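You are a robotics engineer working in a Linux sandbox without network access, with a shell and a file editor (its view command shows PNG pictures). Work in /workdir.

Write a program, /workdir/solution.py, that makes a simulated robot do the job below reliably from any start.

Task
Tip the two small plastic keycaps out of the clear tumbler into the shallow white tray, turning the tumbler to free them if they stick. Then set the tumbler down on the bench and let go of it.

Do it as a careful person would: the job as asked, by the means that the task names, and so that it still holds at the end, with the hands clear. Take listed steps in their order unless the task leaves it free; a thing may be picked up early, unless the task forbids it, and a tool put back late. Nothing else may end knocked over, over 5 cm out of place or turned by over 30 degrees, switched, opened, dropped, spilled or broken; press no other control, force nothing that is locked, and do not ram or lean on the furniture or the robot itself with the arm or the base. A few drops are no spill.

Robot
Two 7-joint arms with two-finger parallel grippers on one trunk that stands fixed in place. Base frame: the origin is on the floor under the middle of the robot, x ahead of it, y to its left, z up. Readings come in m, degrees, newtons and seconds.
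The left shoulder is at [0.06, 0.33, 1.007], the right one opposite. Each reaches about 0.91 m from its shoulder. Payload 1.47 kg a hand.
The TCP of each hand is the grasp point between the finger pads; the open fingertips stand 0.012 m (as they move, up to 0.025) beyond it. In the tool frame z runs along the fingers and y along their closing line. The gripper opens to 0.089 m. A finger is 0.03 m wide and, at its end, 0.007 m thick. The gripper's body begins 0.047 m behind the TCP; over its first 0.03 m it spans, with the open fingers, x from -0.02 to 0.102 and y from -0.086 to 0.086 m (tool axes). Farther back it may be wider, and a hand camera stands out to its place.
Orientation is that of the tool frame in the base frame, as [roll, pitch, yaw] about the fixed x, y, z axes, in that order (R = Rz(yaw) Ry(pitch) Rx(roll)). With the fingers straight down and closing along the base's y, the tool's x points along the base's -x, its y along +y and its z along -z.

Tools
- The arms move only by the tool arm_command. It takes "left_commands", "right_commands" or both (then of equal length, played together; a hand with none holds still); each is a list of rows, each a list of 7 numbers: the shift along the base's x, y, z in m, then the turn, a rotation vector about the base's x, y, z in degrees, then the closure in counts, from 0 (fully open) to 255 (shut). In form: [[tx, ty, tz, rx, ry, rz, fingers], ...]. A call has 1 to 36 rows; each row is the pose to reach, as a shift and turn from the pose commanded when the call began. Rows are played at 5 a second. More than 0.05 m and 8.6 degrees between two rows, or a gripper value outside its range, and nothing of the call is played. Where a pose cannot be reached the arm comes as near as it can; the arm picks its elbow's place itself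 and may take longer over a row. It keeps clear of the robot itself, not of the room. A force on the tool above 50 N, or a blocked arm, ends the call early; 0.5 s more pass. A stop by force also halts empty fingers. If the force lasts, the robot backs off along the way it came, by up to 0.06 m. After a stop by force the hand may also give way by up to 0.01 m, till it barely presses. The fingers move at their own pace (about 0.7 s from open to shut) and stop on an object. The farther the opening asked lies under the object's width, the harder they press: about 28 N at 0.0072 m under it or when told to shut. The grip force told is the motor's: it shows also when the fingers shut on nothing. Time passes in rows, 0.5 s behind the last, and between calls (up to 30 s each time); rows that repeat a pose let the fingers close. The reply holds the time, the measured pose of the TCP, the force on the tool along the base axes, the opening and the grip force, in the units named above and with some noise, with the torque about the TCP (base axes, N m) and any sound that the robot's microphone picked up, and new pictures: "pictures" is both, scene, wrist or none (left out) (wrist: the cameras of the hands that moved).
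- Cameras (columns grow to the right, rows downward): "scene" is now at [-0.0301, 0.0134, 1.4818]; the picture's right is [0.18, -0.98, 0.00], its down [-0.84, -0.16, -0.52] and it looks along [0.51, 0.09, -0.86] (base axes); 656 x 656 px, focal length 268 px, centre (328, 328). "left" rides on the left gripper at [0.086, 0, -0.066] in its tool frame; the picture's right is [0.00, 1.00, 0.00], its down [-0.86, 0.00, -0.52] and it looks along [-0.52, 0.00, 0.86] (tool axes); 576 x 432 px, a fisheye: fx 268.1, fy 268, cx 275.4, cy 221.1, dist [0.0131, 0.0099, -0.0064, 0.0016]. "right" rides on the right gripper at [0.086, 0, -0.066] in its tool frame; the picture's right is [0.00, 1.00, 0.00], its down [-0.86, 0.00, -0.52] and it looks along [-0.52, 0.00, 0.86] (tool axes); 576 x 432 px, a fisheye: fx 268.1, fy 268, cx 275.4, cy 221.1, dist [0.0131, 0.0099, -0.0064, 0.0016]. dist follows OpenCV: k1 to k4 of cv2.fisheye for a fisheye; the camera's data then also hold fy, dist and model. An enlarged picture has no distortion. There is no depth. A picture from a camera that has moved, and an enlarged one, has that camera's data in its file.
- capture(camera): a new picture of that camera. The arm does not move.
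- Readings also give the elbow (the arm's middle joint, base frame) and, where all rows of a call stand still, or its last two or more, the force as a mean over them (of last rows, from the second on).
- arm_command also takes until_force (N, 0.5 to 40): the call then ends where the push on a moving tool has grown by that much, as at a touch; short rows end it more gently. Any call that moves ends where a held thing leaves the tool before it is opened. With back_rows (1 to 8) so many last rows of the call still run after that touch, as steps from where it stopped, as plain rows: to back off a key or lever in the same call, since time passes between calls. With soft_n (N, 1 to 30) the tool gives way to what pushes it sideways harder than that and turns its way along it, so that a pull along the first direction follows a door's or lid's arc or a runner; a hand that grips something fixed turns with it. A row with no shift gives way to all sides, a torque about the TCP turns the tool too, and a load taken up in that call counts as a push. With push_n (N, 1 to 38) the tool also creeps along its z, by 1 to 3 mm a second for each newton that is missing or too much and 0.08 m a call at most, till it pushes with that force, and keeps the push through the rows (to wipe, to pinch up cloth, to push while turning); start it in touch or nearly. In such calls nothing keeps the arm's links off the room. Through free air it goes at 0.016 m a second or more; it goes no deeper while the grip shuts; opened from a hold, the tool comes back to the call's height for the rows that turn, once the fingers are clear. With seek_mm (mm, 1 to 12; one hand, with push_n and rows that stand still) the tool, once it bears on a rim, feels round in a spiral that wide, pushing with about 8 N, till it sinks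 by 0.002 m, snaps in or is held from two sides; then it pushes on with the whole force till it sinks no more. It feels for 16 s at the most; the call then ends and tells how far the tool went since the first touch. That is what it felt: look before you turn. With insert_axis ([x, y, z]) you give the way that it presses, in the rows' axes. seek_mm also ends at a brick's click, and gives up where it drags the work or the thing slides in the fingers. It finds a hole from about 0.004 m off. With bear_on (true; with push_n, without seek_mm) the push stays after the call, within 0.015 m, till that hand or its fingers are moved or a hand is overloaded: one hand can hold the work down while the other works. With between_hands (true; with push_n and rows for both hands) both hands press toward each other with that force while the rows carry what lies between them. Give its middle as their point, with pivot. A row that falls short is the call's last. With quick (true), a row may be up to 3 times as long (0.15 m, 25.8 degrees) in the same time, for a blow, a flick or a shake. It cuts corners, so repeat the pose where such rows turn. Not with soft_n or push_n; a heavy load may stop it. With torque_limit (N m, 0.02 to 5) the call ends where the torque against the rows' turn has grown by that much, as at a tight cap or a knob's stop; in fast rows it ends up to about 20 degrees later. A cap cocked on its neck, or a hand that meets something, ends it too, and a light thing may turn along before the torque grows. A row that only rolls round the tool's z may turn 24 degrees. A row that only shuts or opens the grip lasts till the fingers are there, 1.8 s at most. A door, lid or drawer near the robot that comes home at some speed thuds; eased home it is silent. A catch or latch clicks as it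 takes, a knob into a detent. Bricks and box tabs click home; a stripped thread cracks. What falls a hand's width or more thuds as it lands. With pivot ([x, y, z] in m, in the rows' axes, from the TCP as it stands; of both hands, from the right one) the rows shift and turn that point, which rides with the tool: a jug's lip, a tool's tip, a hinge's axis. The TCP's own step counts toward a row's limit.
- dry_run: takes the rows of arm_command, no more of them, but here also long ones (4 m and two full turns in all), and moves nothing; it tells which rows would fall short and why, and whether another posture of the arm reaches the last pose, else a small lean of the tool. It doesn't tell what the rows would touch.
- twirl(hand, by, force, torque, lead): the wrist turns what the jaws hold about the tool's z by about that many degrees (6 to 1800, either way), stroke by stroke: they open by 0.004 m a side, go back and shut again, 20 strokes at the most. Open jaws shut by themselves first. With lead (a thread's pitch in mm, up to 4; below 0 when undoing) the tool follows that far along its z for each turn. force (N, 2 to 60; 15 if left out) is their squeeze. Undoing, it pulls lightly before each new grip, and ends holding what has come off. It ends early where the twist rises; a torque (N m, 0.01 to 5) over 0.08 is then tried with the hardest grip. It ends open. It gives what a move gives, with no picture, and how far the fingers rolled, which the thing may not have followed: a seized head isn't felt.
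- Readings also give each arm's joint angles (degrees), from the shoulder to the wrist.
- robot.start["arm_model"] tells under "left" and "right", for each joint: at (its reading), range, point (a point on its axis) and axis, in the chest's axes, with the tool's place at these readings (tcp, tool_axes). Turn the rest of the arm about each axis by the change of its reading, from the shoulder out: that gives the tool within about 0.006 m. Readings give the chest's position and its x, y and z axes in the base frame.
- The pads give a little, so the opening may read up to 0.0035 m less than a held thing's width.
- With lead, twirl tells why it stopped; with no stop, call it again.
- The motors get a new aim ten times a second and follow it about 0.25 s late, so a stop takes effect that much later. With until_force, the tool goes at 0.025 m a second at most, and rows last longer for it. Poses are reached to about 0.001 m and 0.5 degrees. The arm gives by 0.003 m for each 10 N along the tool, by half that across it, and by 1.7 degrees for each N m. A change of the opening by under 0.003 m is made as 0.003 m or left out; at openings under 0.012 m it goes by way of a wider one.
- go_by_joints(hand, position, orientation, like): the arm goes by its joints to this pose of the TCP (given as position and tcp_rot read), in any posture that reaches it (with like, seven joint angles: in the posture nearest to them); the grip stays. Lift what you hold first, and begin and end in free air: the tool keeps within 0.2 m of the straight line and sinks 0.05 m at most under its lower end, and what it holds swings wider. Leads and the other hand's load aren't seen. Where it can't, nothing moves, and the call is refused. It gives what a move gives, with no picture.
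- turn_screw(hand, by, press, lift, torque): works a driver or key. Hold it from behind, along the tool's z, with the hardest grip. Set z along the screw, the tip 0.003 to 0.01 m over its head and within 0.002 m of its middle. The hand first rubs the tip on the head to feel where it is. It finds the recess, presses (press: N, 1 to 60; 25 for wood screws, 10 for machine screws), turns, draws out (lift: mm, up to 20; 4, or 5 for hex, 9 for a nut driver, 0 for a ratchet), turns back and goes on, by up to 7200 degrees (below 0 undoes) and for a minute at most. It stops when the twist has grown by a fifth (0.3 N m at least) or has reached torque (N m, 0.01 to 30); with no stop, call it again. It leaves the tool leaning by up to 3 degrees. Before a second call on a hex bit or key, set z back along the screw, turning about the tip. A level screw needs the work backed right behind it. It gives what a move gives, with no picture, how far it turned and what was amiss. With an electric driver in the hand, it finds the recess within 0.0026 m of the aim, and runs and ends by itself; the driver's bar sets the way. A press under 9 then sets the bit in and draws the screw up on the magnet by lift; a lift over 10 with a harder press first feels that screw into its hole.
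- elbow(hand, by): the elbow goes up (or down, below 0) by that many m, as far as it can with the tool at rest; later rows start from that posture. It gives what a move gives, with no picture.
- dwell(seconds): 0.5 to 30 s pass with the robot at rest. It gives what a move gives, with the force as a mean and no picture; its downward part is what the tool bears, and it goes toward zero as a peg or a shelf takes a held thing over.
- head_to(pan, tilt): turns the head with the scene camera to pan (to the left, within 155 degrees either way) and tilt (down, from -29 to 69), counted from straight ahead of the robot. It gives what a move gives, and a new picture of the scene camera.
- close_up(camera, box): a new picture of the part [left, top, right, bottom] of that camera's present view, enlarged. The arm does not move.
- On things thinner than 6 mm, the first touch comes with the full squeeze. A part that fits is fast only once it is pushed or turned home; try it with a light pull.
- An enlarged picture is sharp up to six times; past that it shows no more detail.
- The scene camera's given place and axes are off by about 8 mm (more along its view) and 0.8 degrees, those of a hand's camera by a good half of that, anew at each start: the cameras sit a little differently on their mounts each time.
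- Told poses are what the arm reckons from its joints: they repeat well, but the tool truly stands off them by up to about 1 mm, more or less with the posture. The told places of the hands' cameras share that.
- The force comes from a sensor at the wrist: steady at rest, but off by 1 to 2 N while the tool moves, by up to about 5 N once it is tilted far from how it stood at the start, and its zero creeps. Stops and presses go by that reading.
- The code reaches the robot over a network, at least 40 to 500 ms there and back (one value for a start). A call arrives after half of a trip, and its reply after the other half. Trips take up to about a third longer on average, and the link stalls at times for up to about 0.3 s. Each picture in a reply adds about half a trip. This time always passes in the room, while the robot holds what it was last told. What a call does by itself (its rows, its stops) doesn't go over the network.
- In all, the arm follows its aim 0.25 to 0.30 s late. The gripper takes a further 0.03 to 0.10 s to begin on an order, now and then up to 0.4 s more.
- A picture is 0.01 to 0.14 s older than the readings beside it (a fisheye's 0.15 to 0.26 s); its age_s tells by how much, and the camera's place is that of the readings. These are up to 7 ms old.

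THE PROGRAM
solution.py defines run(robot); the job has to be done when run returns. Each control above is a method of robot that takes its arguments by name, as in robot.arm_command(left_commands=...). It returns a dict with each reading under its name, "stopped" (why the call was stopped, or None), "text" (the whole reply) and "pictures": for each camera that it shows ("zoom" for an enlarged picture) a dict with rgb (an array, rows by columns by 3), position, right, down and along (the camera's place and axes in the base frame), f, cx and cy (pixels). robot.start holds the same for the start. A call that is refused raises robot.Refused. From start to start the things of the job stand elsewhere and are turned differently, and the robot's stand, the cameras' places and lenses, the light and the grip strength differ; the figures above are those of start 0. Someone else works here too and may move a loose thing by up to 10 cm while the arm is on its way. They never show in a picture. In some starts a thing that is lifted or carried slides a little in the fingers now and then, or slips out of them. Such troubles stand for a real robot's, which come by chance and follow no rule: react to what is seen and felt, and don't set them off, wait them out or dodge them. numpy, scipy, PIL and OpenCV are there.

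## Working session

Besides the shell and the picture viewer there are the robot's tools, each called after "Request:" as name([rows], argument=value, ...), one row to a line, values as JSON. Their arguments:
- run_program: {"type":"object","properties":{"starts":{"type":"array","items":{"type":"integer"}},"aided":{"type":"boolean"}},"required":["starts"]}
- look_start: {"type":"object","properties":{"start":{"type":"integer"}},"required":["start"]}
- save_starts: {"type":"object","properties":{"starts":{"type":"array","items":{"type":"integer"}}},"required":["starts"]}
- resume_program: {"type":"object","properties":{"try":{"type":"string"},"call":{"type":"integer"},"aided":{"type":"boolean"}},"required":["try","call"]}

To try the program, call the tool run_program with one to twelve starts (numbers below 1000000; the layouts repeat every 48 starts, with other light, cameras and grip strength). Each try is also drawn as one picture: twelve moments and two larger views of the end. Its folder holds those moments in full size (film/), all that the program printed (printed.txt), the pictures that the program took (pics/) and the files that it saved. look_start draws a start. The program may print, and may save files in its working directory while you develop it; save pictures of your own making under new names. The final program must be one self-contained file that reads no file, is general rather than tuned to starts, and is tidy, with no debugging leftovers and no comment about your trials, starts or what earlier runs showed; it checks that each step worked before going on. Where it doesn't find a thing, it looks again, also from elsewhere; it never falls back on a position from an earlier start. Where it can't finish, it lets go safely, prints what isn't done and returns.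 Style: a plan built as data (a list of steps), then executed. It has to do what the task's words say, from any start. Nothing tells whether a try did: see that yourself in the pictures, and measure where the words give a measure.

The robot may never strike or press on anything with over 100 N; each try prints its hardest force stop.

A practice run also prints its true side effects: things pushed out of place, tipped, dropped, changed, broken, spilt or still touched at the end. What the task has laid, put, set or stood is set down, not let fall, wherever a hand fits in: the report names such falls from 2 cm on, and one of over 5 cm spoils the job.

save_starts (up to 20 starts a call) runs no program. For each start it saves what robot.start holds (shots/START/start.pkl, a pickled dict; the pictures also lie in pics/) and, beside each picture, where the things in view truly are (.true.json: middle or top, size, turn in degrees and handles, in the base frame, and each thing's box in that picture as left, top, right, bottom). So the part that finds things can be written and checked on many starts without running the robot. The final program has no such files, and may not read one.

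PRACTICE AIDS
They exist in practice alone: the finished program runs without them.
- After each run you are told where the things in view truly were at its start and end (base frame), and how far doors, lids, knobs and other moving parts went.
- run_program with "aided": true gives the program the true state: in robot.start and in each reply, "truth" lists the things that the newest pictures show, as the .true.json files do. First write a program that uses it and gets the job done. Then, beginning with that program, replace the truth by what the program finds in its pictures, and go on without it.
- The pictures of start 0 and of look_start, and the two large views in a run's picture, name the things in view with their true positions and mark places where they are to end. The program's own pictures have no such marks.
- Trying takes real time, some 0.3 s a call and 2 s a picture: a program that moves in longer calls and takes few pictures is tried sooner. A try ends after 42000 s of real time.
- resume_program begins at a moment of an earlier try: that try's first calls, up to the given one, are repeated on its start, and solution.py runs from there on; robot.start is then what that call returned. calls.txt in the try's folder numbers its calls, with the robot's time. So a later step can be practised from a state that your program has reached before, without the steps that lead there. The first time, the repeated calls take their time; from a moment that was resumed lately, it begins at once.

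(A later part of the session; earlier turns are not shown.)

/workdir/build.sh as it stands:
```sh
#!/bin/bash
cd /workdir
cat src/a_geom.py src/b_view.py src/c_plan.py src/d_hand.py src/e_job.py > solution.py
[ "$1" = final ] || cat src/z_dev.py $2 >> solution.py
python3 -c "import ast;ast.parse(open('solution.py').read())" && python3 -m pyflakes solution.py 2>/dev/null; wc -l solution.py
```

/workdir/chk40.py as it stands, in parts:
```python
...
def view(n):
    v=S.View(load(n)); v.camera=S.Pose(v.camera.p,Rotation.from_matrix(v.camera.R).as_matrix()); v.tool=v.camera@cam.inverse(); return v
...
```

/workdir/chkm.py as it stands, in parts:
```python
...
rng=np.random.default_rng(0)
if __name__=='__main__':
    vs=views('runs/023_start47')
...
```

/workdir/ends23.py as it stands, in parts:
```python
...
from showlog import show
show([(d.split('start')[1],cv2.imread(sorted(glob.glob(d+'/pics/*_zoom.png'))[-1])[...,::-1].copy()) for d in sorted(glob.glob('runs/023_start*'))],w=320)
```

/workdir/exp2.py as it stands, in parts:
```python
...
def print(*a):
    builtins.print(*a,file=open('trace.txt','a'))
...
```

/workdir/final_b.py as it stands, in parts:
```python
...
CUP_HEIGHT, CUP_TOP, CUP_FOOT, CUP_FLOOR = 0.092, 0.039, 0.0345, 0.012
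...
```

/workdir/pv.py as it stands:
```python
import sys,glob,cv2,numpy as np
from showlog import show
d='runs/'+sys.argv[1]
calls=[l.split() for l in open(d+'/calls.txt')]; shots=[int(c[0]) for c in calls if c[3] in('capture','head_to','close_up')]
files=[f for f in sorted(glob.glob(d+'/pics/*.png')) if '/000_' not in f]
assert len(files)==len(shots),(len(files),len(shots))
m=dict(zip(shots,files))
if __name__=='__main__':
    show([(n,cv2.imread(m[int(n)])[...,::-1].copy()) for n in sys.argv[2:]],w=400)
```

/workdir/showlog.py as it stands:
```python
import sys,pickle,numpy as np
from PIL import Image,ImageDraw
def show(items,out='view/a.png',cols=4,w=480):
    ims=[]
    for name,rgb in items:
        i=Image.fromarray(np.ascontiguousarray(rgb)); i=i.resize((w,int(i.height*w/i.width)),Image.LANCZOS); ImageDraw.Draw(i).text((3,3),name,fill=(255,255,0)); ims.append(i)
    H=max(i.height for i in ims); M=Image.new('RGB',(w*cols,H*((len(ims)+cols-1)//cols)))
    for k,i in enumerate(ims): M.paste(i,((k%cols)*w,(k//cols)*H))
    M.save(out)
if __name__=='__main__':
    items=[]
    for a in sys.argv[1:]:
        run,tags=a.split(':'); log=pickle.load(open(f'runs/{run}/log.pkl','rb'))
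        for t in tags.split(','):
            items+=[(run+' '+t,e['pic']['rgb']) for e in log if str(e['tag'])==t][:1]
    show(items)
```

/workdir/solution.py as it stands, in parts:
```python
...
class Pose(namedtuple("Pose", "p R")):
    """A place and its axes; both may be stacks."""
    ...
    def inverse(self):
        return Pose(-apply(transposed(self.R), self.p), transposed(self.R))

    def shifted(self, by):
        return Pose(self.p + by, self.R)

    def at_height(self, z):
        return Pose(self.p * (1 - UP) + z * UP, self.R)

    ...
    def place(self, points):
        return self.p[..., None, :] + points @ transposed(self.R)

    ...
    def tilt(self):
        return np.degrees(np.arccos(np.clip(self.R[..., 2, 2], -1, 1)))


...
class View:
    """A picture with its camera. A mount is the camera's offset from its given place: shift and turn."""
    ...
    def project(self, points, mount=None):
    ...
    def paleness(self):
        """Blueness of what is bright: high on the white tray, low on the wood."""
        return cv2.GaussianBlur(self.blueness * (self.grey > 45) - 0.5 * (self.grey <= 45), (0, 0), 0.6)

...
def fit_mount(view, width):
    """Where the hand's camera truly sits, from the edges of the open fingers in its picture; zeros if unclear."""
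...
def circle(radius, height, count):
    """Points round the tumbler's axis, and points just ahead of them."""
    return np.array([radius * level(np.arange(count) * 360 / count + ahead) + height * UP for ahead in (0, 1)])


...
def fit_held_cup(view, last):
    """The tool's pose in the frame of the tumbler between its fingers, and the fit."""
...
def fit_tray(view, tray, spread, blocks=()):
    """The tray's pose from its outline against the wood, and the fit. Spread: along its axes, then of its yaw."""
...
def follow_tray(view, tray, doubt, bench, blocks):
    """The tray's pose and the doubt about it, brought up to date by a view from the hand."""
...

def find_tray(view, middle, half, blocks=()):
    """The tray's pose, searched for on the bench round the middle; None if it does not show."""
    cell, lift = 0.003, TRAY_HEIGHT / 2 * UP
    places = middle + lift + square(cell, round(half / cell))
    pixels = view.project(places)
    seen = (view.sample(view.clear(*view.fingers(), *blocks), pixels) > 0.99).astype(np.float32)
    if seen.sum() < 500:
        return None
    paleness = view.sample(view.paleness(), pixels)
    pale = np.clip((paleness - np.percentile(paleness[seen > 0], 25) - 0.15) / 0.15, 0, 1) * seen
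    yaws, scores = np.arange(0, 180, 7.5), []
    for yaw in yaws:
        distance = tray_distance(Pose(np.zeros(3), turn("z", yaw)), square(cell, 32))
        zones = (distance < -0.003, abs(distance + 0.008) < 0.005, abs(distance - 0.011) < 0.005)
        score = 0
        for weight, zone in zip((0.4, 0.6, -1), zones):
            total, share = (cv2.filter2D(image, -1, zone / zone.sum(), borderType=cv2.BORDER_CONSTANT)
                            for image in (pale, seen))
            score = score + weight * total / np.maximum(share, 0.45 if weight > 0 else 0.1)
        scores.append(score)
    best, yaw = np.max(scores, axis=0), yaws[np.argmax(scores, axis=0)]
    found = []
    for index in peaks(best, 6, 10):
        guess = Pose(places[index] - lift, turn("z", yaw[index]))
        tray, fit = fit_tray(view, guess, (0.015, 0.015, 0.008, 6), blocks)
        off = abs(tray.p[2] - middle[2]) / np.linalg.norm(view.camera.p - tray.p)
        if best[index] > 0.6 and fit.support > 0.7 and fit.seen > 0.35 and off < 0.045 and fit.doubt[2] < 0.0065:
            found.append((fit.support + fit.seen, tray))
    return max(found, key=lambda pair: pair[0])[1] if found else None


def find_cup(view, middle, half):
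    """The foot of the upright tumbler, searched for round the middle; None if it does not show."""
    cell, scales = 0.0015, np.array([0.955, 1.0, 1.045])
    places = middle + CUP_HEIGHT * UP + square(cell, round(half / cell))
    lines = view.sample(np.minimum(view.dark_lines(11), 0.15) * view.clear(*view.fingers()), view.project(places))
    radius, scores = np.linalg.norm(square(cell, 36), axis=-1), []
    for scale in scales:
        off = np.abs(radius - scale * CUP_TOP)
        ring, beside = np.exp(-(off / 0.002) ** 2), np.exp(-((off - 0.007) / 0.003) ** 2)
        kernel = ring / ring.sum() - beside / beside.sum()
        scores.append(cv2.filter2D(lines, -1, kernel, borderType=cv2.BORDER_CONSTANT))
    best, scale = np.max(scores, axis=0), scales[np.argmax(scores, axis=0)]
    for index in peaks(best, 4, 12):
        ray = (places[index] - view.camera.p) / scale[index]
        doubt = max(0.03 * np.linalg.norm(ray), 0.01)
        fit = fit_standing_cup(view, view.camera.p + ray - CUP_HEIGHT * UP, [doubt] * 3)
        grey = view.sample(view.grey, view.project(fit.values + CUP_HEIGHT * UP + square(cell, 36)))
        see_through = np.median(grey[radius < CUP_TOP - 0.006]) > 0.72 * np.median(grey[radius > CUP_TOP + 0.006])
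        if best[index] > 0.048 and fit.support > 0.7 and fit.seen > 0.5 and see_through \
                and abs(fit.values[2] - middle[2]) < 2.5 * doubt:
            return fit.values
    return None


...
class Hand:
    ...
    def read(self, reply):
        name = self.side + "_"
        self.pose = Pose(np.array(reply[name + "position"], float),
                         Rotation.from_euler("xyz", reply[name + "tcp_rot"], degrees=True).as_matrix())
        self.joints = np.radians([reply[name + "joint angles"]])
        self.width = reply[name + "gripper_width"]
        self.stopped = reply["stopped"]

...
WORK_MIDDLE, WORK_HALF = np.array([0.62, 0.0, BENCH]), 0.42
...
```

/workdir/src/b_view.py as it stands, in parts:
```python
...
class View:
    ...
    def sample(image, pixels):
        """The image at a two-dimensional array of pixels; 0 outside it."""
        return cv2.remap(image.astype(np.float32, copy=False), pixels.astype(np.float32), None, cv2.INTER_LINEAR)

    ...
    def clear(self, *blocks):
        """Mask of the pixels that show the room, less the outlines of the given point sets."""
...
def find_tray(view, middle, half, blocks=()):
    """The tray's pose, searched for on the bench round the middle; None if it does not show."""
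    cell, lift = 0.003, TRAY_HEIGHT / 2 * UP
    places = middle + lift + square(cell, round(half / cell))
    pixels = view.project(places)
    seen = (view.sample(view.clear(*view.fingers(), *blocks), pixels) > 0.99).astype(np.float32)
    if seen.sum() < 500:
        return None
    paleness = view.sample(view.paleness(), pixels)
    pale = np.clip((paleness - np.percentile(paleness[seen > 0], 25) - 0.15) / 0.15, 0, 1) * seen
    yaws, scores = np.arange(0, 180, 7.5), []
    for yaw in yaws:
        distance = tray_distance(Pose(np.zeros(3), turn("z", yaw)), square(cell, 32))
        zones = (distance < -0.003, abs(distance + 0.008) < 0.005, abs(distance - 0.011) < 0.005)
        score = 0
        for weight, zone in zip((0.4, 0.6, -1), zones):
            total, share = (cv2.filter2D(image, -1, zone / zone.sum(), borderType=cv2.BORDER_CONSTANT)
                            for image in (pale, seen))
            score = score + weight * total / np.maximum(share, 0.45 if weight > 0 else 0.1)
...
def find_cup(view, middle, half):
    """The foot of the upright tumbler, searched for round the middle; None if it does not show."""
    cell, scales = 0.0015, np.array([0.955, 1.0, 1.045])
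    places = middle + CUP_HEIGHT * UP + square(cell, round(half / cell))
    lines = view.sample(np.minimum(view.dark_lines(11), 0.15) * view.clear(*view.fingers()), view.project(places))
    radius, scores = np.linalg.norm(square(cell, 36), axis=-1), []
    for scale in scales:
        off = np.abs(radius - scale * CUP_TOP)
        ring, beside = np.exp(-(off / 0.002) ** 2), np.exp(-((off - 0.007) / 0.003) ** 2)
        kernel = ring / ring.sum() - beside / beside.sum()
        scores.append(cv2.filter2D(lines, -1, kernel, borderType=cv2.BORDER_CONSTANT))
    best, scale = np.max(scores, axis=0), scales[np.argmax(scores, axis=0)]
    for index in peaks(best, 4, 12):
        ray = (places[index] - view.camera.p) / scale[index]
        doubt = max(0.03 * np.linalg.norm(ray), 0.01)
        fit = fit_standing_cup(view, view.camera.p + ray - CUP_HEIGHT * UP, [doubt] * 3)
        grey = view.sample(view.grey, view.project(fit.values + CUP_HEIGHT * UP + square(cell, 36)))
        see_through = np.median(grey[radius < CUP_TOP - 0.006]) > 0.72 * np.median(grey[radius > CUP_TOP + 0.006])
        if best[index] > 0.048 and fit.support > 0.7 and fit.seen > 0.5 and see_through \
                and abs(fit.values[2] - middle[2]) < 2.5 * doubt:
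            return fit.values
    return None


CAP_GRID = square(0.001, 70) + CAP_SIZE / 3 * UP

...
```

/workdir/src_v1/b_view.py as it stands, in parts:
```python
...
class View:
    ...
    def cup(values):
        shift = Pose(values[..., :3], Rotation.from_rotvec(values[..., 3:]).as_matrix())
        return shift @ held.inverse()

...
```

Request:
run_program(starts=[484,489,495,500,504,509,513,516,518,521,524,527])

```text
start 484: the program ran to its end; ended at 166 s after 99 calls; force stops 0; side effects: none; picture: runs/025_start484/film.png
truly, at the start (base frame, m): tumbler middle [0.7, 0.17, 0.786], turned 180.0 degrees; weighing tray middle [0.595, -0.163, 0.747], turned 91.0 degrees
truly, at the end (base frame, m): tumbler middle [0.7, 0.169, 0.786], turned 179.0 degrees; weighing tray middle [0.595, -0.163, 0.747], turned 91.0 degrees; spare keycap middle [0.592, -0.165, 0.751], turned -69.0 degrees; spare keycap middle [0.6, -0.177, 0.749], turned -76.0 degrees
truly, parts that move: charger lid turns from 0 (shut) to 110 (open) degrees: -0 at the start, -0 to -0 on the way, -0 at the end; ink pad lid turns from 0 (shut) to 178 (open) degrees: 178 at the start, 178 to 178 on the way, 178 at the end
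Done: both keycaps lie in the tray and the tumbler stands on the bench.

start 489: the program ran to its end; ended at 126 s after 94 calls; force stops 0; side effects: none; picture: runs/025_start489/film.png
truly, at the start (base frame, m): tumbler middle [0.75, 0.07, 0.786], turned 180.0 degrees; weighing tray middle [0.625, -0.098, 0.747], turned 164.0 degrees
truly, at the end (base frame, m): tumbler middle [0.751, 0.07, 0.786], turned 180.0 degrees; weighing tray middle [0.625, -0.098, 0.747], turned 164.0 degrees; spare keycap middle [0.626, -0.096, 0.751], turned -56.0 degrees; spare keycap middle [0.636, -0.102, 0.751], turned -49.0 degrees
truly, parts that move: charger lid turns from 0 (shut) to 110 (open) degrees: -0 at the start, -0 to -0 on the way, -0 at the end
Done: both keycaps lie in the tray and the tumbler stands on the bench.

start 495: the program ran to its end; ended at 187 s after 136 calls; force stops 0; side effects: none; picture: runs/025_start495/film.png
truly, at the start (base frame, m): tumbler middle [0.7, 0.02, 0.786], turned 180.0 degrees; weighing tray middle [0.905, -0.097, 0.747], turned -75.0 degrees
truly, at the end (base frame, m): tumbler middle [0.699, 0.02, 0.786], turned 168.0 degrees; weighing tray middle [0.905, -0.097, 0.747], turned -75.0 degrees; spare keycap middle [0.88, -0.084, 0.751], turned -150.0 degrees; spare keycap middle [0.903, -0.059, 0.749], turned -21.0 degrees
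truly, parts that move: charger lid turns from 0 (shut) to 110 (open) degrees: -0 at the start, -0 to -0 on the way, -0 at the end; small computer's power button slides from 0 (shut) to 2 (open) mm: -0 at the start, -0 to -0 on the way, -0 at the end
Could not carry it to the tray: the tray cannot be reached with this grip.
Done: both keycaps lie in the tray and the tumbler stands on the bench.

start 500: the program ran to its end; ended at 199 s after 98 calls; force stops 0; side effects: none; picture: runs/025_start500/film.png
truly, at the start (base frame, m): tumbler middle [0.75, 0.12, 0.786], turned 180.0 degrees; weighing tray middle [0.71, -0.255, 0.747], turned -108.0 degrees
truly, at the end (base frame, m): tumbler middle [0.75, 0.12, 0.786], turned 180.0 degrees; weighing tray middle [0.71, -0.255, 0.747], turned -108.0 degrees
Could not find the tumbler and the tray: the tray is not in sight.
Could not find the tumbler and the tray: the tray is not in sight.
Could not find the tumbler and the tray: the tray is not in sight.
Could not find the tumbler and the tray: the tray is not in sight.
Could not find the tumbler and the tray: the tray is not in sight.
Could not find the tumbler and the tray: the tray is not in sight.
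Could not find the tumbler and the tray: the tray is not in sight.
Could not find the tumbler and the tray: the tray is not in sight.
Not done: the orange keycap is not seen in the tray.
Not done: the blue keycap is not seen in the tray.

start 504: the program ran to its end; ended at 186 s after 107 calls; force stops 0; side effects: none; picture: runs/025_start504/film.png
truly, at the start (base frame, m): tumbler middle [0.75, 0.17, 0.786], turned 180.0 degrees; weighing tray middle [0.609, 0.103, 0.747], turned -138.0 degrees
truly, at the end (base frame, m): tumbler middle [0.749, 0.171, 0.786], turned 173.0 degrees; weighing tray middle [0.609, 0.103, 0.747], turned -138.0 degrees; spare keycap middle [0.601, 0.101, 0.751], turned 137.0 degrees; spare keycap middle [0.622, 0.092, 0.751], turned -166.0 degrees
truly, parts that move: charger lid turns from 0 (shut) to 110 (open) degrees: -0 at the start, -0 to -0 on the way, -0 at the end; small computer's power button slides from 0 (shut) to 2 (open) mm: -0 at the start, -0 to -0 on the way, -0 at the end
Could not carry it to the tray: the tumbler has slid in the fingers and needs a new grip.
Done: both keycaps lie in the tray and the tumbler stands on the bench.

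start 509: the program ran to its end; ended at 136 s after 82 calls; force stops 0; side effects: none; picture: runs/025_start509/film.png
truly, at the start (base frame, m): tumbler middle [0.7, 0.12, 0.786], turned 180.0 degrees; weighing tray middle [0.864, 0.118, 0.747], turned 95.0 degrees
truly, at the end (base frame, m): tumbler middle [0.7, 0.12, 0.786], turned -179.0 degrees; weighing tray middle [0.864, 0.118, 0.747], turned 95.0 degrees; spare keycap middle [0.862, 0.136, 0.751], turned 55.0 degrees; spare keycap middle [0.84, 0.141, 0.751], turned 109.0 degrees
truly, parts that move: charger lid turns from 0 (shut) to 110 (open) degrees: -0 at the start, -0 to -0 on the way, -0 at the end; small computer's power button slides from 0 (shut) to 2 (open) mm: -0 at the start, -0 to -0 on the way, -0 at the end
Done: both keycaps lie in the tray and the tumbler stands on the bench.

start 513: the program ran to its end; ended at 123 s after 82 calls; force stops 0; side effects: none; picture: runs/025_start513/film.png
truly, at the start (base frame, m): tumbler middle [0.7, 0.07, 0.786], turned 180.0 degrees; weighing tray middle [0.901, -0.038, 0.747], turned -64.0 degrees
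truly, at the end (base frame, m): tumbler middle [0.701, 0.068, 0.786], turned 180.0 degrees; weighing tray middle [0.901, -0.038, 0.747], turned -64.0 degrees; spare keycap middle [0.874, -0.053, 0.749], turned -133.0 degrees; spare keycap middle [0.893, -0.016, 0.749], turned -71.0 degrees
truly, parts that move: charger lid turns from 0 (shut) to 110 (open) degrees: -0 at the start, -0 to -0 on the way, -0 at the end; small computer's power button slides from 0 (shut) to 2 (open) mm: -0 at the start, -0 to -0 on the way, -0 at the end
Done: both keycaps lie in the tray and the tumbler stands on the bench.

start 516: the program ran to its end; ended at 185 s after 111 calls; force stops 0; side effects: none; picture: runs/025_start516/film.png
truly, at the start (base frame, m): tumbler middle [0.7, 0.17, 0.786], turned 180.0 degrees; weighing tray middle [0.555, 0.056, 0.747], turned -61.0 degrees
truly, at the end (base frame, m): tumbler middle [0.701, 0.17, 0.786], turned 174.0 degrees; weighing tray middle [0.555, 0.056, 0.747], turned -61.0 degrees; spare keycap middle [0.549, 0.049, 0.751], turned -17.0 degrees; spare keycap middle [0.572, 0.057, 0.751], turned -34.0 degrees
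truly, parts that move: small computer's power button slides from 0 (shut) to 2 (open) mm: -0 at the start, -0 to -0 on the way, -0 at the end; charger lid turns from 0 (shut) to 110 (open) degrees: -0 at the start, -0 to -0 on the way, -0 at the end
Could not carry it to the tray: the tumbler has slid in the fingers and needs a new grip.
Done: both keycaps lie in the tray and the tumbler stands on the bench.

start 518: the program ran to its end; ended at 134 s after 83 calls; force stops 0; side effects: none; picture: runs/025_start518/film.png
truly, at the start (base frame, m): tumbler middle [0.7, 0.12, 0.786], turned 180.0 degrees; weighing tray middle [0.882, 0.011, 0.747], turned -59.0 degrees
truly, at the end (base frame, m): tumbler middle [0.7, 0.12, 0.786], turned -180.0 degrees; weighing tray middle [0.882, 0.011, 0.747], turned -59.0 degrees; spare keycap middle [0.847, 0.012, 0.751], turned -125.0 degrees; spare keycap middle [0.871, 0.022, 0.749], turned 168.0 degrees
truly, parts that move: charger lid turns from 0 (shut) to 110 (open) degrees: -0 at the start, -0 to -0 on the way, -0 at the end; small computer's power button slides from 0 (shut) to 2 (open) mm: -0 at the start, -0 to -0 on the way, -0 at the end
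Done: both keycaps lie in the tray and the tumbler stands on the bench.

start 521: the program ran to its end; ended at 152 s after 106 calls; force stops 0; side effects: none; picture: runs/025_start521/film.png
truly, at the start (base frame, m): tumbler middle [0.7, 0.12, 0.786], turned 180.0 degrees; weighing tray middle [0.661, -0.151, 0.747], turned -125.0 degrees
truly, at the end (base frame, m): tumbler middle [0.7, 0.12, 0.786], turned -179.0 degrees; weighing tray middle [0.661, -0.151, 0.747], turned -125.0 degrees; spare keycap middle [0.656, -0.135, 0.751], turned 170.0 degrees; spare keycap middle [0.657, -0.152, 0.749], turned 167.0 degrees
truly, parts that move: small computer's power button slides from 0 (shut) to 2 (open) mm: -0 at the start, -0 to -0 on the way, -0 at the end; ink pad lid turns from 0 (shut) to 178 (open) degrees: 178 at the start, 178 to 178 on the way, 178 at the end; charger lid turns from 0 (shut) to 110 (open) degrees: -0 at the start, -0 to -0 on the way, -0 at the end
Done: both keycaps lie in the tray and the tumbler stands on the bench.

start 524: the program ran to its end; ended at 154 s after 108 calls; force stops 0; side effects: none; picture: runs/025_start524/film.png
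truly, at the start (base frame, m): tumbler middle [0.7, 0.17, 0.786], turned 180.0 degrees; weighing tray middle [0.599, -0.201, 0.747], turned -27.0 degrees
truly, at the end (base frame, m): tumbler middle [0.7, 0.17, 0.786], turned -179.0 degrees; weighing tray middle [0.599, -0.201, 0.747], turned -27.0 degrees; spare keycap middle [0.597, -0.2, 0.751], turned -58.0 degrees; spare keycap middle [0.6, -0.212, 0.751], turned -48.0 degrees
truly, parts that move: charger lid turns from 0 (shut) to 110 (open) degrees: -0 at the start, -0 to -0 on the way, -0 at the end
Done: both keycaps lie in the tray and the tumbler stands on the bench.

start 527: the program ran to its end; ended at 149 s after 119 calls; force stops 0; side effects: none; picture: runs/025_start527/film.png
truly, at the start (base frame, m): tumbler middle [0.75, 0.07, 0.786], turned 180.0 degrees; weighing tray middle [0.705, -0.315, 0.747], turned 75.0 degrees
truly, at the end (base frame, m): tumbler middle [0.749, 0.069, 0.786], turned 180.0 degrees; weighing tray middle [0.705, -0.315, 0.747], turned 75.0 degrees; spare keycap middle [0.699, -0.316, 0.751], turned 178.0 degrees; spare keycap middle [0.691, -0.305, 0.751], turned 178.0 degrees
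truly, parts that move: small computer's power button slides from 0 (shut) to 2 (open) mm: -0 at the start, -0 to -0 on the way, -0 at the end; ink pad lid turns from 0 (shut) to 178 (open) degrees: 178 at the start, 178 to 178 on the way, 178 at the end; desk fan speed dial turns from 0 (shut) to 120 (open) degrees: 0 at the start, 0 to 0 on the way, 0 at the end; charger lid turns from 0 (shut) to 110 (open) degrees: -0 at the start, -0 to -0 on the way, -0 at the end
Done: both keycaps lie in the tray and the tumbler stands on the bench.
```

```bash
cd /workdir && ls runs/025_start500/pics | head -24 | tr '\n' ' '; head -16 runs/025_start500/calls.txt; python3 - <<'EOF'
import sys
sys.argv=['pv','025_start500']
import pv,cv2
from showlog import show
show([(str(n),cv2.imread(pv.m[n])[...,::-1].copy()) for n in pv.shots[:8] if 'scene' not in pv.m[n]][:4],w=400)
print([pv.m[n] for n in pv.shots[:8]])
EOF
cp view/a.png view/s500.png
```

```text
000_left.json 000_left.png 000_right.json 000_right.png 000_scene.json 000_scene.png 004_scene.json 004_scene.png 005_zoom.json 005_zoom.png 006_scene.json 006_scene.png 007_zoom.json 007_zoom.png 008_scene.json 008_scene.png 009_zoom.json 009_zoom.png 011_left.json 011_left.png 016_right.json 016_right.png 018_scene.json 018_scene.png 1 3.3 s arm_command
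2 6.9 s arm_command
3 8.4 s head_to
4 8.9 s close_up
5 11.3 s head_to
6 11.8 s close_up
7 14.4 s head_to
8 15.0 s close_up
9 19.2 s arm_command
10 19.6 s capture
11 23.1 s arm_command
12 27.0 s arm_command
13 27.4 s capture
14 30.7 s arm_command
15 33.0 s head_to
16 33.5 s close_up
['runs/025_start500/pics/004_scene.png', 'runs/025_start500/pics/005_zoom.png', 'runs/025_start500/pics/006_scene.png', 'runs/025_start500/pics/007_zoom.png', 'runs/025_start500/pics/008_scene.png', 'runs/025_start500/pics/009_zoom.png', 'runs/025_start500/pics/011_left.png', 'runs/025_start500/pics/016_right.png']
```

View /workdir/view/s500.png

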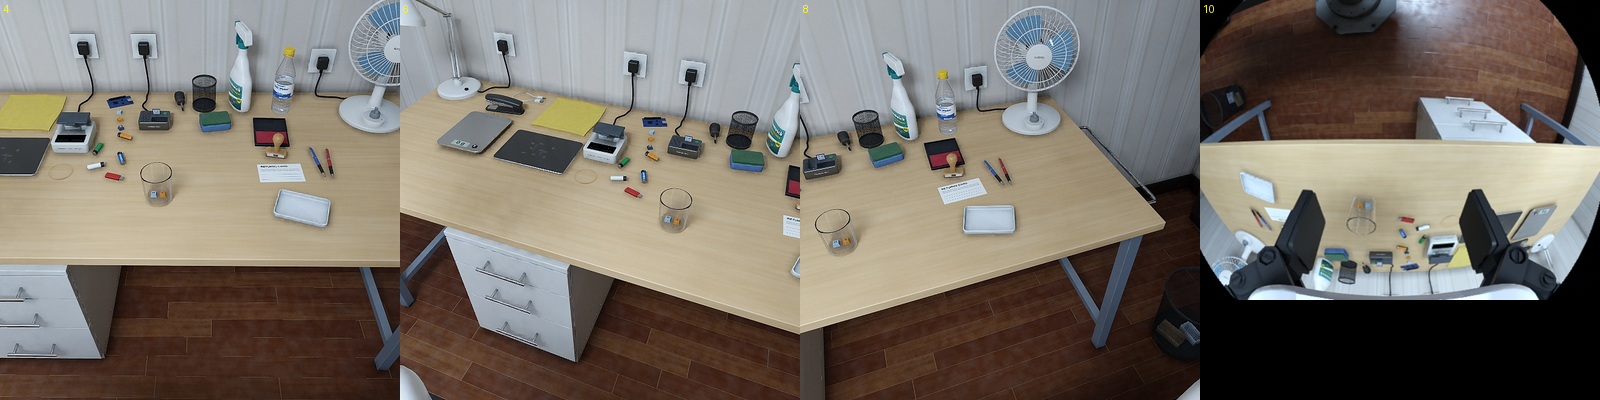

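```bash
cd /workdir && cat > d500.py <<'EOF'
import json,glob,cv2,numpy as np,sys
import solution as S
from solution import *
from scipy.spatial.transform import Rotation
a=np.radians(31.2)
cam=S.Pose(np.array([0.086,0,-0.066]),np.array([[0,1,0],[-np.cos(a),0,-np.sin(a)],[-np.sin(a),0,np.cos(a)]]).T)
def load(f):
    j=json.load(open(f[:-4]+'.json')); j['rgb']=cv2.imread(f)[...,::-1].copy(); v=S.View(j)
    if 'left' in f or 'right' in f:
        v.camera=S.Pose(v.camera.p,Rotation.from_matrix(v.camera.R).as_matrix()); v.tool=v.camera@cam.inverse(); v.mount=S.fit_mount(v,0.0887)
    return v
src=open('solution.py').read(); i=src.index('def find_tray'); j=src.index('def find_cup')
code=src[i:j].replace("        if best[index] > 0.6","        print('   ',tray.p.round(3),'score %.2f sup %.2f seen %.2f off %.3f doubt %.4f'%(best[index],fit.support,fit.seen,off,fit.doubt[2]))\n        if best[index] > 0.6").replace("    yaws, scores","    print('   base %.2f'%np.percentile(paleness[seen > 0], 25),'pcts',np.percentile(paleness[seen>0],[5,10,25,50,75,90]).round(2))\n    yaws, scores")
exec(code)
if __name__=='__main__':
  for f in ['005_zoom','009_zoom','011_left','016_right']:
    v=load('runs/025_start500/pics/'+f+'.png'); foot=find_cup(v,WORK_MIDDLE,WORK_HALF); print(f,'cup',foot)
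    t=find_tray(v, WORK_MIDDLE if foot is None else np.r_[WORK_MIDDLE[:2], foot[2]], WORK_HALF); print('  ->',t and t.p)
EOF
python3 d500.py
```

```text
005_zoom cup [0.74501997 0.10861638 0.75157681]
   base -0.50 pcts [-0.73 -0.62 -0.5  -0.26 -0.22  0.08]
    [ 0.378 -0.405  0.752] score 0.54 sup 0.60 seen 0.45 off 0.000 doubt 0.0070
    [0.362 0.246 0.752] score 0.50 sup 0.48 seen 1.00 off 0.001 doubt 0.0077
    [ 0.853 -0.231  0.755] score 0.45 sup 0.51 seen 1.00 off 0.003 doubt 0.0067
    [0.933 0.4   0.751] score 0.43 sup 0.30 seen 1.00 off 0.001 doubt 0.0060
    [1.004 0.376 0.753] score 0.40 sup 0.60 seen 1.00 off 0.001 doubt 0.0059
    [ 0.705 -0.262  0.752] score 0.38 sup 1.00 seen 1.00 off 0.001 doubt 0.0043
  -> None
009_zoom cup [0.74594491 0.107762   0.74927554]
   base -0.50 pcts [-0.75 -0.64 -0.5  -0.27 -0.24 -0.21]
    [0.451 0.209 0.75 ] score 0.72 sup 0.90 seen 0.40 off 0.001 doubt 0.0074
    [ 0.395 -0.422  0.75 ] score 0.58 sup 0.33 seen 1.00 off 0.001 doubt 0.0070
    [ 0.832 -0.235  0.746] score 0.45 sup 0.43 seen 1.00 off 0.003 doubt 0.0067
    [ 0.707 -0.265  0.749] score 0.37 sup 1.00 seen 1.00 off 0.000 doubt 0.0042
    [0.441 0.158 0.748] score 0.33 sup 0.18 seen 0.56 off 0.001 doubt 0.0071
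    [0.576 0.124 0.751] score 0.32 sup 0.30 seen 1.00 off 0.001 doubt 0.0074
  -> None
011_left cup [0.74811728 0.12085164 0.73297185]
   base -0.50 pcts [-0.64 -0.52 -0.5  -0.2  -0.17  0.09]
    [0.274 0.25  0.733] score 0.54 sup 0.20 seen 0.71 off 0.000 doubt 0.0080
    [0.477 0.323 0.739] score 0.53 sup 0.53 seen 1.00 off 0.013 doubt 0.0054
    [0.241 0.344 0.732] score 0.38 sup 0.08 seen 0.63 off 0.001 doubt 0.0078
    [ 0.878 -0.421  0.733] score 0.37 sup 0.21 seen 0.87 off 0.000 doubt 0.0067
    [ 0.581 -0.038  0.733] score 0.35 sup 0.29 seen 1.00 off 0.001 doubt 0.0074
    [0.58  0.115 0.733] score 0.35 sup 0.30 seen 1.00 off 0.001 doubt 0.0076
  -> None
016_right cup None
   base -0.50 pcts [-0.67 -0.59 -0.5  -0.27 -0.22  0.03]
    [ 0.23  -0.014  0.74 ] score 0.82 sup 0.20 seen 0.49 off 0.001 doubt 0.0077
    [0.469 0.081 0.741] score 0.52 sup 0.45 seen 1.00 off 0.001 doubt 0.0069
    [ 0.857 -0.223  0.742] score 0.48 sup 0.46 seen 1.00 off 0.004 doubt 0.0066
    [ 0.495 -0.414  0.741] score 0.44 sup 0.27 seen 1.00 off 0.001 doubt 0.0072
    [ 0.71  -0.257  0.741] score 0.40 sup 1.00 seen 1.00 off 0.002 doubt 0.0032
    [0.997 0.374 0.743] score 0.28 sup 0.37 seen 1.00 off 0.004 doubt 0.0055
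  -> None
```

```bash
cd /workdir && ls shots | wc -l; ls shots | tr '\n' ' ' | cut -c1-600; echo; ls runs | wc -l; d=$(ls -d shots/* | head -1); ls $d $d/pics; python3 -c "
import json,glob
print(open(glob.glob('$d/pics/*scene*.true.json')[0]).read()[:700])"; cat runs/025_start500/pics/005_zoom.json; nproc
```

```text
23
0 1 10 11 111 12 13 14 15 159 16 17 18 19 2 3 4 5 6 63 7 8 9 

153
shots/0:
pics
start.pkl

shots/0/pics:
000_left.json
000_left.png
000_left.true.json
000_right.json
000_right.png
000_right.true.json
000_scene.json
000_scene.png
000_scene.true.json
{"time_s": 0.0, "things": [{"name": "tumbler", "centre": [0.7, 0.12, 0.786], "size": [0.08, 0.078, 0.092], "yaw": 180.0, "tilt": 0, "foot_top_z": [0.74, 0.832], "box": [323, 235, 346, 268]}, {"name": "weighing tray", "centre": [0.658, -0.042, 0.747], "size": [0.135, 0.095, 0.014], "yaw": 164.0, "tilt": 0, "foot_top_z": [0.74, 0.754], "box": [358, 257, 394, 291]}]}
{"position": [-0.0132, -0.0001, 1.5018], "right": [-0.0016, -1.0, 0.0], "down": [-0.7059, 0.0011, -0.7083], "along": [0.7083, -0.0011, -0.7059], "f": 659.7, "cx": 328.0, "cy": 328.0, "age_s": 0.034}2
```

```bash
cd /workdir && python3 - <<'EOF'
p='src/b_view.py'; s=open(p).read()
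old='''    paleness = view.sample(view.paleness(), pixels)
    pale = np.clip((paleness - np.percentile(paleness[seen > 0], 25) - 0.15) / 0.15, 0, 1) * seen
'''
new='''    paleness, grey = view.sample(view.paleness(), pixels), view.sample(view.grey, pixels) * seen
    wood = np.percentile(paleness[grey >= 0.55 * np.percentile(grey[seen > 0], 85)], 25)    # not the dark floor
    pale = np.clip((paleness - wood - 0.15) / 0.15, 0, 1) * seen
'''
assert old in s; open(p,'w').write(s.replace(old,new))
EOF
./build.sh final; cat > evs.py <<'EOF'
import json,glob,cv2,numpy as np,sys,pickle,importlib
from multiprocessing import Pool
cv2.setNumThreads(1)
def instrument(name):
    M=importlib.import_module(name); src=open(name+'.py').read()
    code=src[src.index('def find_tray'):src.index('CAP_GRID =')]
    code=code.replace("        if best[index] > 0.6","        LOG.append(('tray',*tray.p,best[index],fit.support,fit.seen,off,fit.doubt[2]))\n        if best[index] > 0.6")
    code=code.replace("        if best[index] > 0.048","        LOG.append(('cup',*fit.values,best[index],fit.support,fit.seen,np.median(grey[radius < CUP_TOP - 0.006])/np.median(grey[radius > CUP_TOP + 0.006]),abs(fit.values[2] - middle[2])/doubt))\n        if best[index] > 0.048")
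    M.LOG=[]; exec(code,M.__dict__); return M
def pics():
    out=[]
    for d in sorted(glob.glob('runs/*_start*')):
        fs=[f for f in sorted(glob.glob(d+'/pics/*_zoom.png')) if 560<json.load(open(f[:-4]+'.json'))['f']<760]
        fs=[f for f in fs if abs(json.load(open(f[:-4]+'.json'))['along'][1])<0.05]
        if fs: out.append((int(d.split('start')[1]),fs[0]))
    return list({s:(s,f) for s,f in out}.values())
def one(M,f,aug=None):
    j=json.load(open(f[:-4]+'.json')); im=cv2.imread(f)[...,::-1].copy(); j['rgb']=aug(im) if aug else im
    v=M.View(j); M.LOG.clear(); foot=M.find_cup(v,M.WORK_MIDDLE,M.WORK_HALF)
    t=M.find_tray(v,M.WORK_MIDDLE if foot is None else np.r_[M.WORK_MIDDLE[:2],foot[2]],M.WORK_HALF)
    return foot,t and t.p,list(M.LOG)
A,B=instrument('final_b'),instrument('solution')
def job(x): return x,one(A,x[1]),one(B,x[1])
if __name__=='__main__':
    with Pool(2) as p: R=p.map(job,pics())
    pickle.dump(R,open('evs.pk','wb')); print(len(R),'starts')
    for name,k in(('old',1),('new',2)):
        T=[];F=[]
        for r in R:
            ref=r[2][1]
            if r[k][1] is None or r[k][0] is None: print(name,'miss',r[0])
            for c in r[k][2]:
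                if c[0]=='tray': (T if ref is not None and np.linalg.norm(np.array(c[1:3])-ref[:2])<.03 else F).append((r[0][0],*c[4:]))
        T=np.array(T);F=np.array(F); T=np.array([T[T[:,0]==s][0] for s in np.unique(T[:,0])])
        print(name,'true tray lowest scores',[(int(a),round(b,2)) for a,b in T[np.argsort(T[:,1])[:6],:2].tolist()],'min sup %.2f seen %.2f max off %.3f doubt %.4f'%(T[:,2].min(),T[:,3].min(),T[:,4].max(),T[:,5].max()))
        G=F[(F[:,1]>.55)&(F[:,2]>.62)]; print('  near false',len(G),G[np.argsort(-G[:,2])[:5]].round(4).tolist())
    C=np.array([[c for c in r[2][2] if c[0]=='cup'][-1][4:] for r in R]); print('cup min',C.min(0).round(3),'max',C.max(0).round(3),'rank>1',sum(len([c for c in r[2][2] if c[0]=='cup'])>1 for r in R))
    for l in range(48):
        P=np.array([r[2][1][:2]-r[2][0][:2] for r in R if r[0][0]%48==l and r[2][1] is not None])
        if len(P) and np.ptp(P,axis=0).max()>.02: print('layout',l,'inconsistent',P.round(3))
EOF
time python3 evs.py
```

```text
1158 solution.py
143 starts
old miss (19, 'runs/008_start19/pics/005_zoom.png')
old miss (67, 'runs/011_start67/pics/005_zoom.png')
old miss (114, 'runs/016_start114/pics/005_zoom.png')
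old miss (72, 'runs/016_start72/pics/005_zoom.png')
old miss (299, 'runs/019_start299/pics/005_zoom.png')
old miss (500, 'runs/025_start500/pics/005_zoom.png')
old true tray lowest scores [(19, 0.36), (500, 0.38), (299, 0.44), (67, 0.53), (114, 0.56), (57, 0.61)] min sup 0.94 seen 1.00 max off 0.008 doubt 0.0052
  near false 72 [[3.0, 0.6582, 1.0, 0.38, 0.0002, 0.0073], [145.0, 0.6835, 0.975, 0.4, 0.0002, 0.0073], [31.0, 0.685, 0.9167, 0.48, 0.001, 0.0073], [53.0, 0.6264, 0.9149, 0.47, 0.0012, 0.0073], [518.0, 0.7025, 0.8889, 0.45, 0.0007, 0.0073]]
new true tray lowest scores [(317, 0.9), (251, 0.91), (54, 0.91), (6, 0.91), (150, 0.91), (246, 0.91)] min sup 0.94 seen 1.00 max off 0.008 doubt 0.0052
  near false 66 [[3.0, 0.6506, 1.0, 0.38, 0.0002, 0.0073], [145.0, 0.6835, 0.975, 0.4, 0.0002, 0.0073], [31.0, 0.6878, 0.9167, 0.48, 0.001, 0.0073], [53.0, 0.6304, 0.9149, 0.47, 0.0012, 0.0073], [518.0, 0.6856, 0.8889, 0.45, 0.0007, 0.0073]]
cup min [0.08  0.958 1.    0.887 0.001] max [0.105 1.    1.    1.033 1.301] rank>1 0
real	1m7.292s
user	2m9.017s
sys	0m3.469s
```

```bash
cd /workdir && cat > evh.py <<'EOF'
import json,glob,cv2,numpy as np
from multiprocessing import Pool
import solution as S, final_b as B
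from d500 import load
cv2.setNumThreads(1)
def job(d):
    zs=sorted(glob.glob(d+'/pics/*_zoom.png')); v=load(zs[0]); foot=S.find_cup(v,S.WORK_MIDDLE,S.WORK_HALF)
    tray=S.find_tray(v,np.r_[S.WORK_MIDDLE[:2],foot[2]],S.WORK_HALF).at_height(0.74)
    fs=[f for f in sorted(glob.glob(d+'/pics/*.png')) if '/000_' not in f and ('left' in f or 'right' in f)]
    mount=load(fs[1]).mount; held=S.GRIP; out=[]; fit0=S.fit_mount; S.fit_mount=lambda v,w: mount
    for f in fs[3::2]:
        v=load(f); h,fit=S.fit_held_cup(v,held)
        if fit.support<0.6: continue
        held=h; cup=v.tool@held.inverse(); blocks=[cup.place(S.CUP_SHAPE)]
        if cup.tilt()>80: continue
        r=[M.find_tray(v,tray.p+[.03,-.03,0],0.125,blocks) for M in (B,S)]
        out.append([0 if t is None else 1 if np.linalg.norm((t.p-tray.p)[:2])<.04 else 2 for t in r])
    S.fit_mount=fit0
    return d,np.array(out).reshape(-1,2)
if __name__=='__main__':
    with Pool(2) as p: R=p.map(job,[d for d in sorted(glob.glob('runs/02[2-5]_start*')) if '500' not in d])
    A=np.concatenate([r for _,r in R]); print('rows old none/right/wrong, columns new'); print(np.array([[((A[:,0]==i)&(A[:,1]==j)).sum() for j in range(3)] for i in range(3)]))
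    print([d for d,r in R if (r==2).any()])
EOF
time python3 evh.py
python3 - <<'EOF'
import glob
for d in sorted(glob.glob('runs/01[7-9]_start*')+glob.glob('runs/02[2-5]_start*')):
    c=[l.split()[3] for l in open(d+'/calls.txt')]
    if 'go_by_joints' not in c: continue
    first=c.index('go_by_joints'); last=len(c)-c[::-1].index('go_by_joints')
    dbl=sum(a==b=='capture' for a,b in zip(c,c[1:])); h0=c[:first].count('head_to'); h1=c[last:].count('head_to')
    if dbl or h0>1 or h1>1: print(d,'repeat captures',dbl,'head looks first',h0,'last',h1,'hand looks at end',c[last:].count('capture'))
EOF
```

```text
rows old none/right/wrong, columns new
[[246   0   0]
 [  0 166   0]
 [  0   0   5]]
['runs/022_start407', 'runs/025_start495', 'runs/025_start513', 'runs/025_start518']
runs/019_start299 repeat captures 0 head looks first 2 last 2 hand looks at end 0
runs/019_start321 repeat captures 4 head looks first 1 last 1 hand looks at end 0
real	2m9.935s
user	3m42.101s
sys	0m6.521s
```

```bash
cd /workdir && cat > evw.py <<'EOF'
import json,glob,cv2,numpy as np
import solution as S
from d500 import load
from showlog import show
ims=[]
for d in ['runs/022_start407', 'runs/025_start495', 'runs/025_start513', 'runs/025_start518']:
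    zs=sorted(glob.glob(d+'/pics/*_zoom.png')); v=load(zs[0]); foot=S.find_cup(v,S.WORK_MIDDLE,S.WORK_HALF)
    tray=S.find_tray(v,np.r_[S.WORK_MIDDLE[:2],foot[2]],S.WORK_HALF).at_height(0.74)
    fs=[f for f in sorted(glob.glob(d+'/pics/*.png')) if '/000_' not in f and ('left' in f or 'right' in f)]
    mount=load(fs[1]).mount; held=S.GRIP; fit0=S.fit_mount; S.fit_mount=lambda v,w: mount
    for f in fs[3::2]:
        v=load(f); h,fit=S.fit_held_cup(v,held)
        if fit.support<0.6: continue
        held=h; cup=v.tool@held.inverse(); blocks=[cup.place(S.CUP_SHAPE)]
        if cup.tilt()>80: continue
        t=S.find_tray(v,tray.p+[.03,-.03,0],0.125,blocks)
        if t is not None and np.linalg.norm((t.p-tray.p)[:2])>=.04:
            near,fn=S.fit_tray(v,tray,S.TRAY_UNSEEN,blocks); o,fo=S.fit_tray(v,t.at_height(.74),S.TRAY_UNSEEN,blocks)
            print(f[5:],'tilt %.0f'%cup.tilt(),'off',(t.p-tray.p).round(3),'true: sup %.2f seen %.2f; other: sup %.2f seen %.2f'%(fn.support,fn.seen,fo.support,fo.seen))
            im=v.rgb.astype(np.uint8).copy()
            for p in v.project(t.place(S.TRAY_EDGE)): cv2.circle(im,tuple(int(x) for x in p),2,(255,0,0),-1)
            ims.append((f[9:17],im))
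    S.fit_mount=fit0
show(ims[:4],w=400)
EOF
python3 evw.py; cp view/a.png view/wrong.png
```

```text
022_start407/pics/027_left.png tilt 0 off [ 0.049 -0.133 -0.   ] true: sup 1.00 seen 0.19; other: sup 0.80 seen 0.44
025_start495/pics/134_right.png tilt 33 off [ 0.156 -0.055 -0.004] true: sup 1.00 seen 0.55; other: sup 0.85 seen 0.71
025_start513/pics/026_right.png tilt 0 off [ 0.155 -0.054 -0.002] true: sup 1.00 seen 0.37; other: sup 0.74 seen 0.86
025_start513/pics/077_right.png tilt 8 off [ 0.159 -0.055 -0.007] true: sup 1.00 seen 0.41; other: sup 0.67 seen 0.89
025_start518/pics/069_right.png tilt 76 off [-0.031  0.07   0.001] true: sup 0.46 seen 0.41; other: sup 0.81 seen 0.36
```

View /workdir/view/wrong.png

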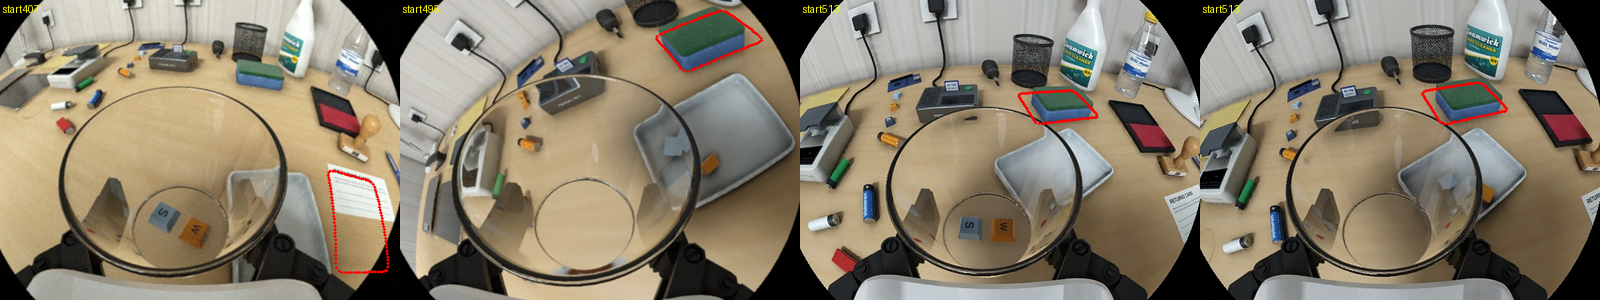

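```bash
cd /workdir && cat > evt.py <<'EOF'
import json,glob,cv2,numpy as np,pickle
from multiprocessing import Pool
import solution as S
from d500 import load
cv2.setNumThreads(1)
def job(d):
    zs=sorted(glob.glob(d+'/pics/*_zoom.png')); v=load(zs[0]); foot=S.find_cup(v,S.WORK_MIDDLE,S.WORK_HALF)
    tray=S.find_tray(v,np.r_[S.WORK_MIDDLE[:2],foot[2]],S.WORK_HALF)
    fs=[f for f in sorted(glob.glob(d+'/pics/*.png')) if '/000_' not in f and ('left' in f or 'right' in f)]
    v=load(fs[1]); mount=v.mount; cup0=S.find_cup(v,foot,0.18)
    if cup0 is None: return d,[]
    tray=tray.shifted(cup0-foot).at_height(cup0[2]); doubt=S.TRAY_UNSEEN
    held=S.GRIP; out=[]; fit0=S.fit_mount; S.fit_mount=lambda v,w: mount
    for f in fs[4:]:
        v=load(f); h,fit=S.fit_held_cup(v,held)
        if fit.support<0.6: continue
        held=h; cup=v.tool@held.inverse(); blocks=[cup.place(S.CUP_SHAPE)]
        if cup.tilt()>80: continue
        near,fn=S.fit_tray(v,tray.at_height(cup0[2]),np.hypot(doubt,S.TRAY_DRIFT),blocks)
        if fn.seen>=0.2 and fn.support<0.92:
            t=S.find_tray(v,near.p,0.125,blocks); so=off=0
            if t: o,fo=S.fit_tray(v,t.at_height(cup0[2]),S.TRAY_UNSEEN,blocks); so=fo.support; off=np.linalg.norm(o.p-tray.p)
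            out.append((f[5:],round(float(cup.tilt())),round(fn.support,2),round(fn.seen,2),round(so,2),round(off,3)))
        else: out.append(None)
        if cup.tilt()<65 or fn.support>.75: tray,doubt=S.follow_tray(v,tray,doubt,cup0[2],blocks)
    S.fit_mount=fit0
    return d,out
if __name__=='__main__':
    with Pool(2) as p: R=p.map(job,[d for d in sorted(glob.glob('runs/019_start*')+glob.glob('runs/02[2-5]_start*')) if '500' not in d],chunksize=2)
    A=[x for _,r in R for x in r]; L=[x for x in A if x]
    print(len(A),'views',len(L),'with a search;',sum(x[2]<=.75 for x in L),'with support<=0.75, tilts',sorted({x[1] for x in L if x[2]<=.75}))
    for x in L:
        if x[4] and x[5]>0.008: print([x[0],*map(float,x[1:])])
EOF
time python3 evt.py
```

```text
790 views 2 with a search; 1 with support<=0.75, tilts [58]
real	1m55.793s
user	3m8.087s
sys	0m10.908s
```

```bash
cd /workdir && python3 -m pyflakes solution.py; awk 'length>120' solution.py | wc -l; diff final_b.py solution.py | tail -9; cp solution.py final_c.py
```

```text
0
---
>     paleness, grey = view.sample(view.paleness(), pixels), view.sample(view.grey, pixels) * seen
>     wood = np.percentile(paleness[grey >= 0.55 * np.percentile(grey[seen > 0], 85)], 25)    # not the dark floor
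>     pale = np.clip((paleness - wood - 0.15) / 0.15, 0, 1) * seen
719,720c722
<             fit = fit_mount(view, self.width)
<             self.mount = fit.values if fit.support > 0.9 else self.mount
---
>             self.mount = fit_mount(view, self.width)
python3.13: No module named pyflakes
```

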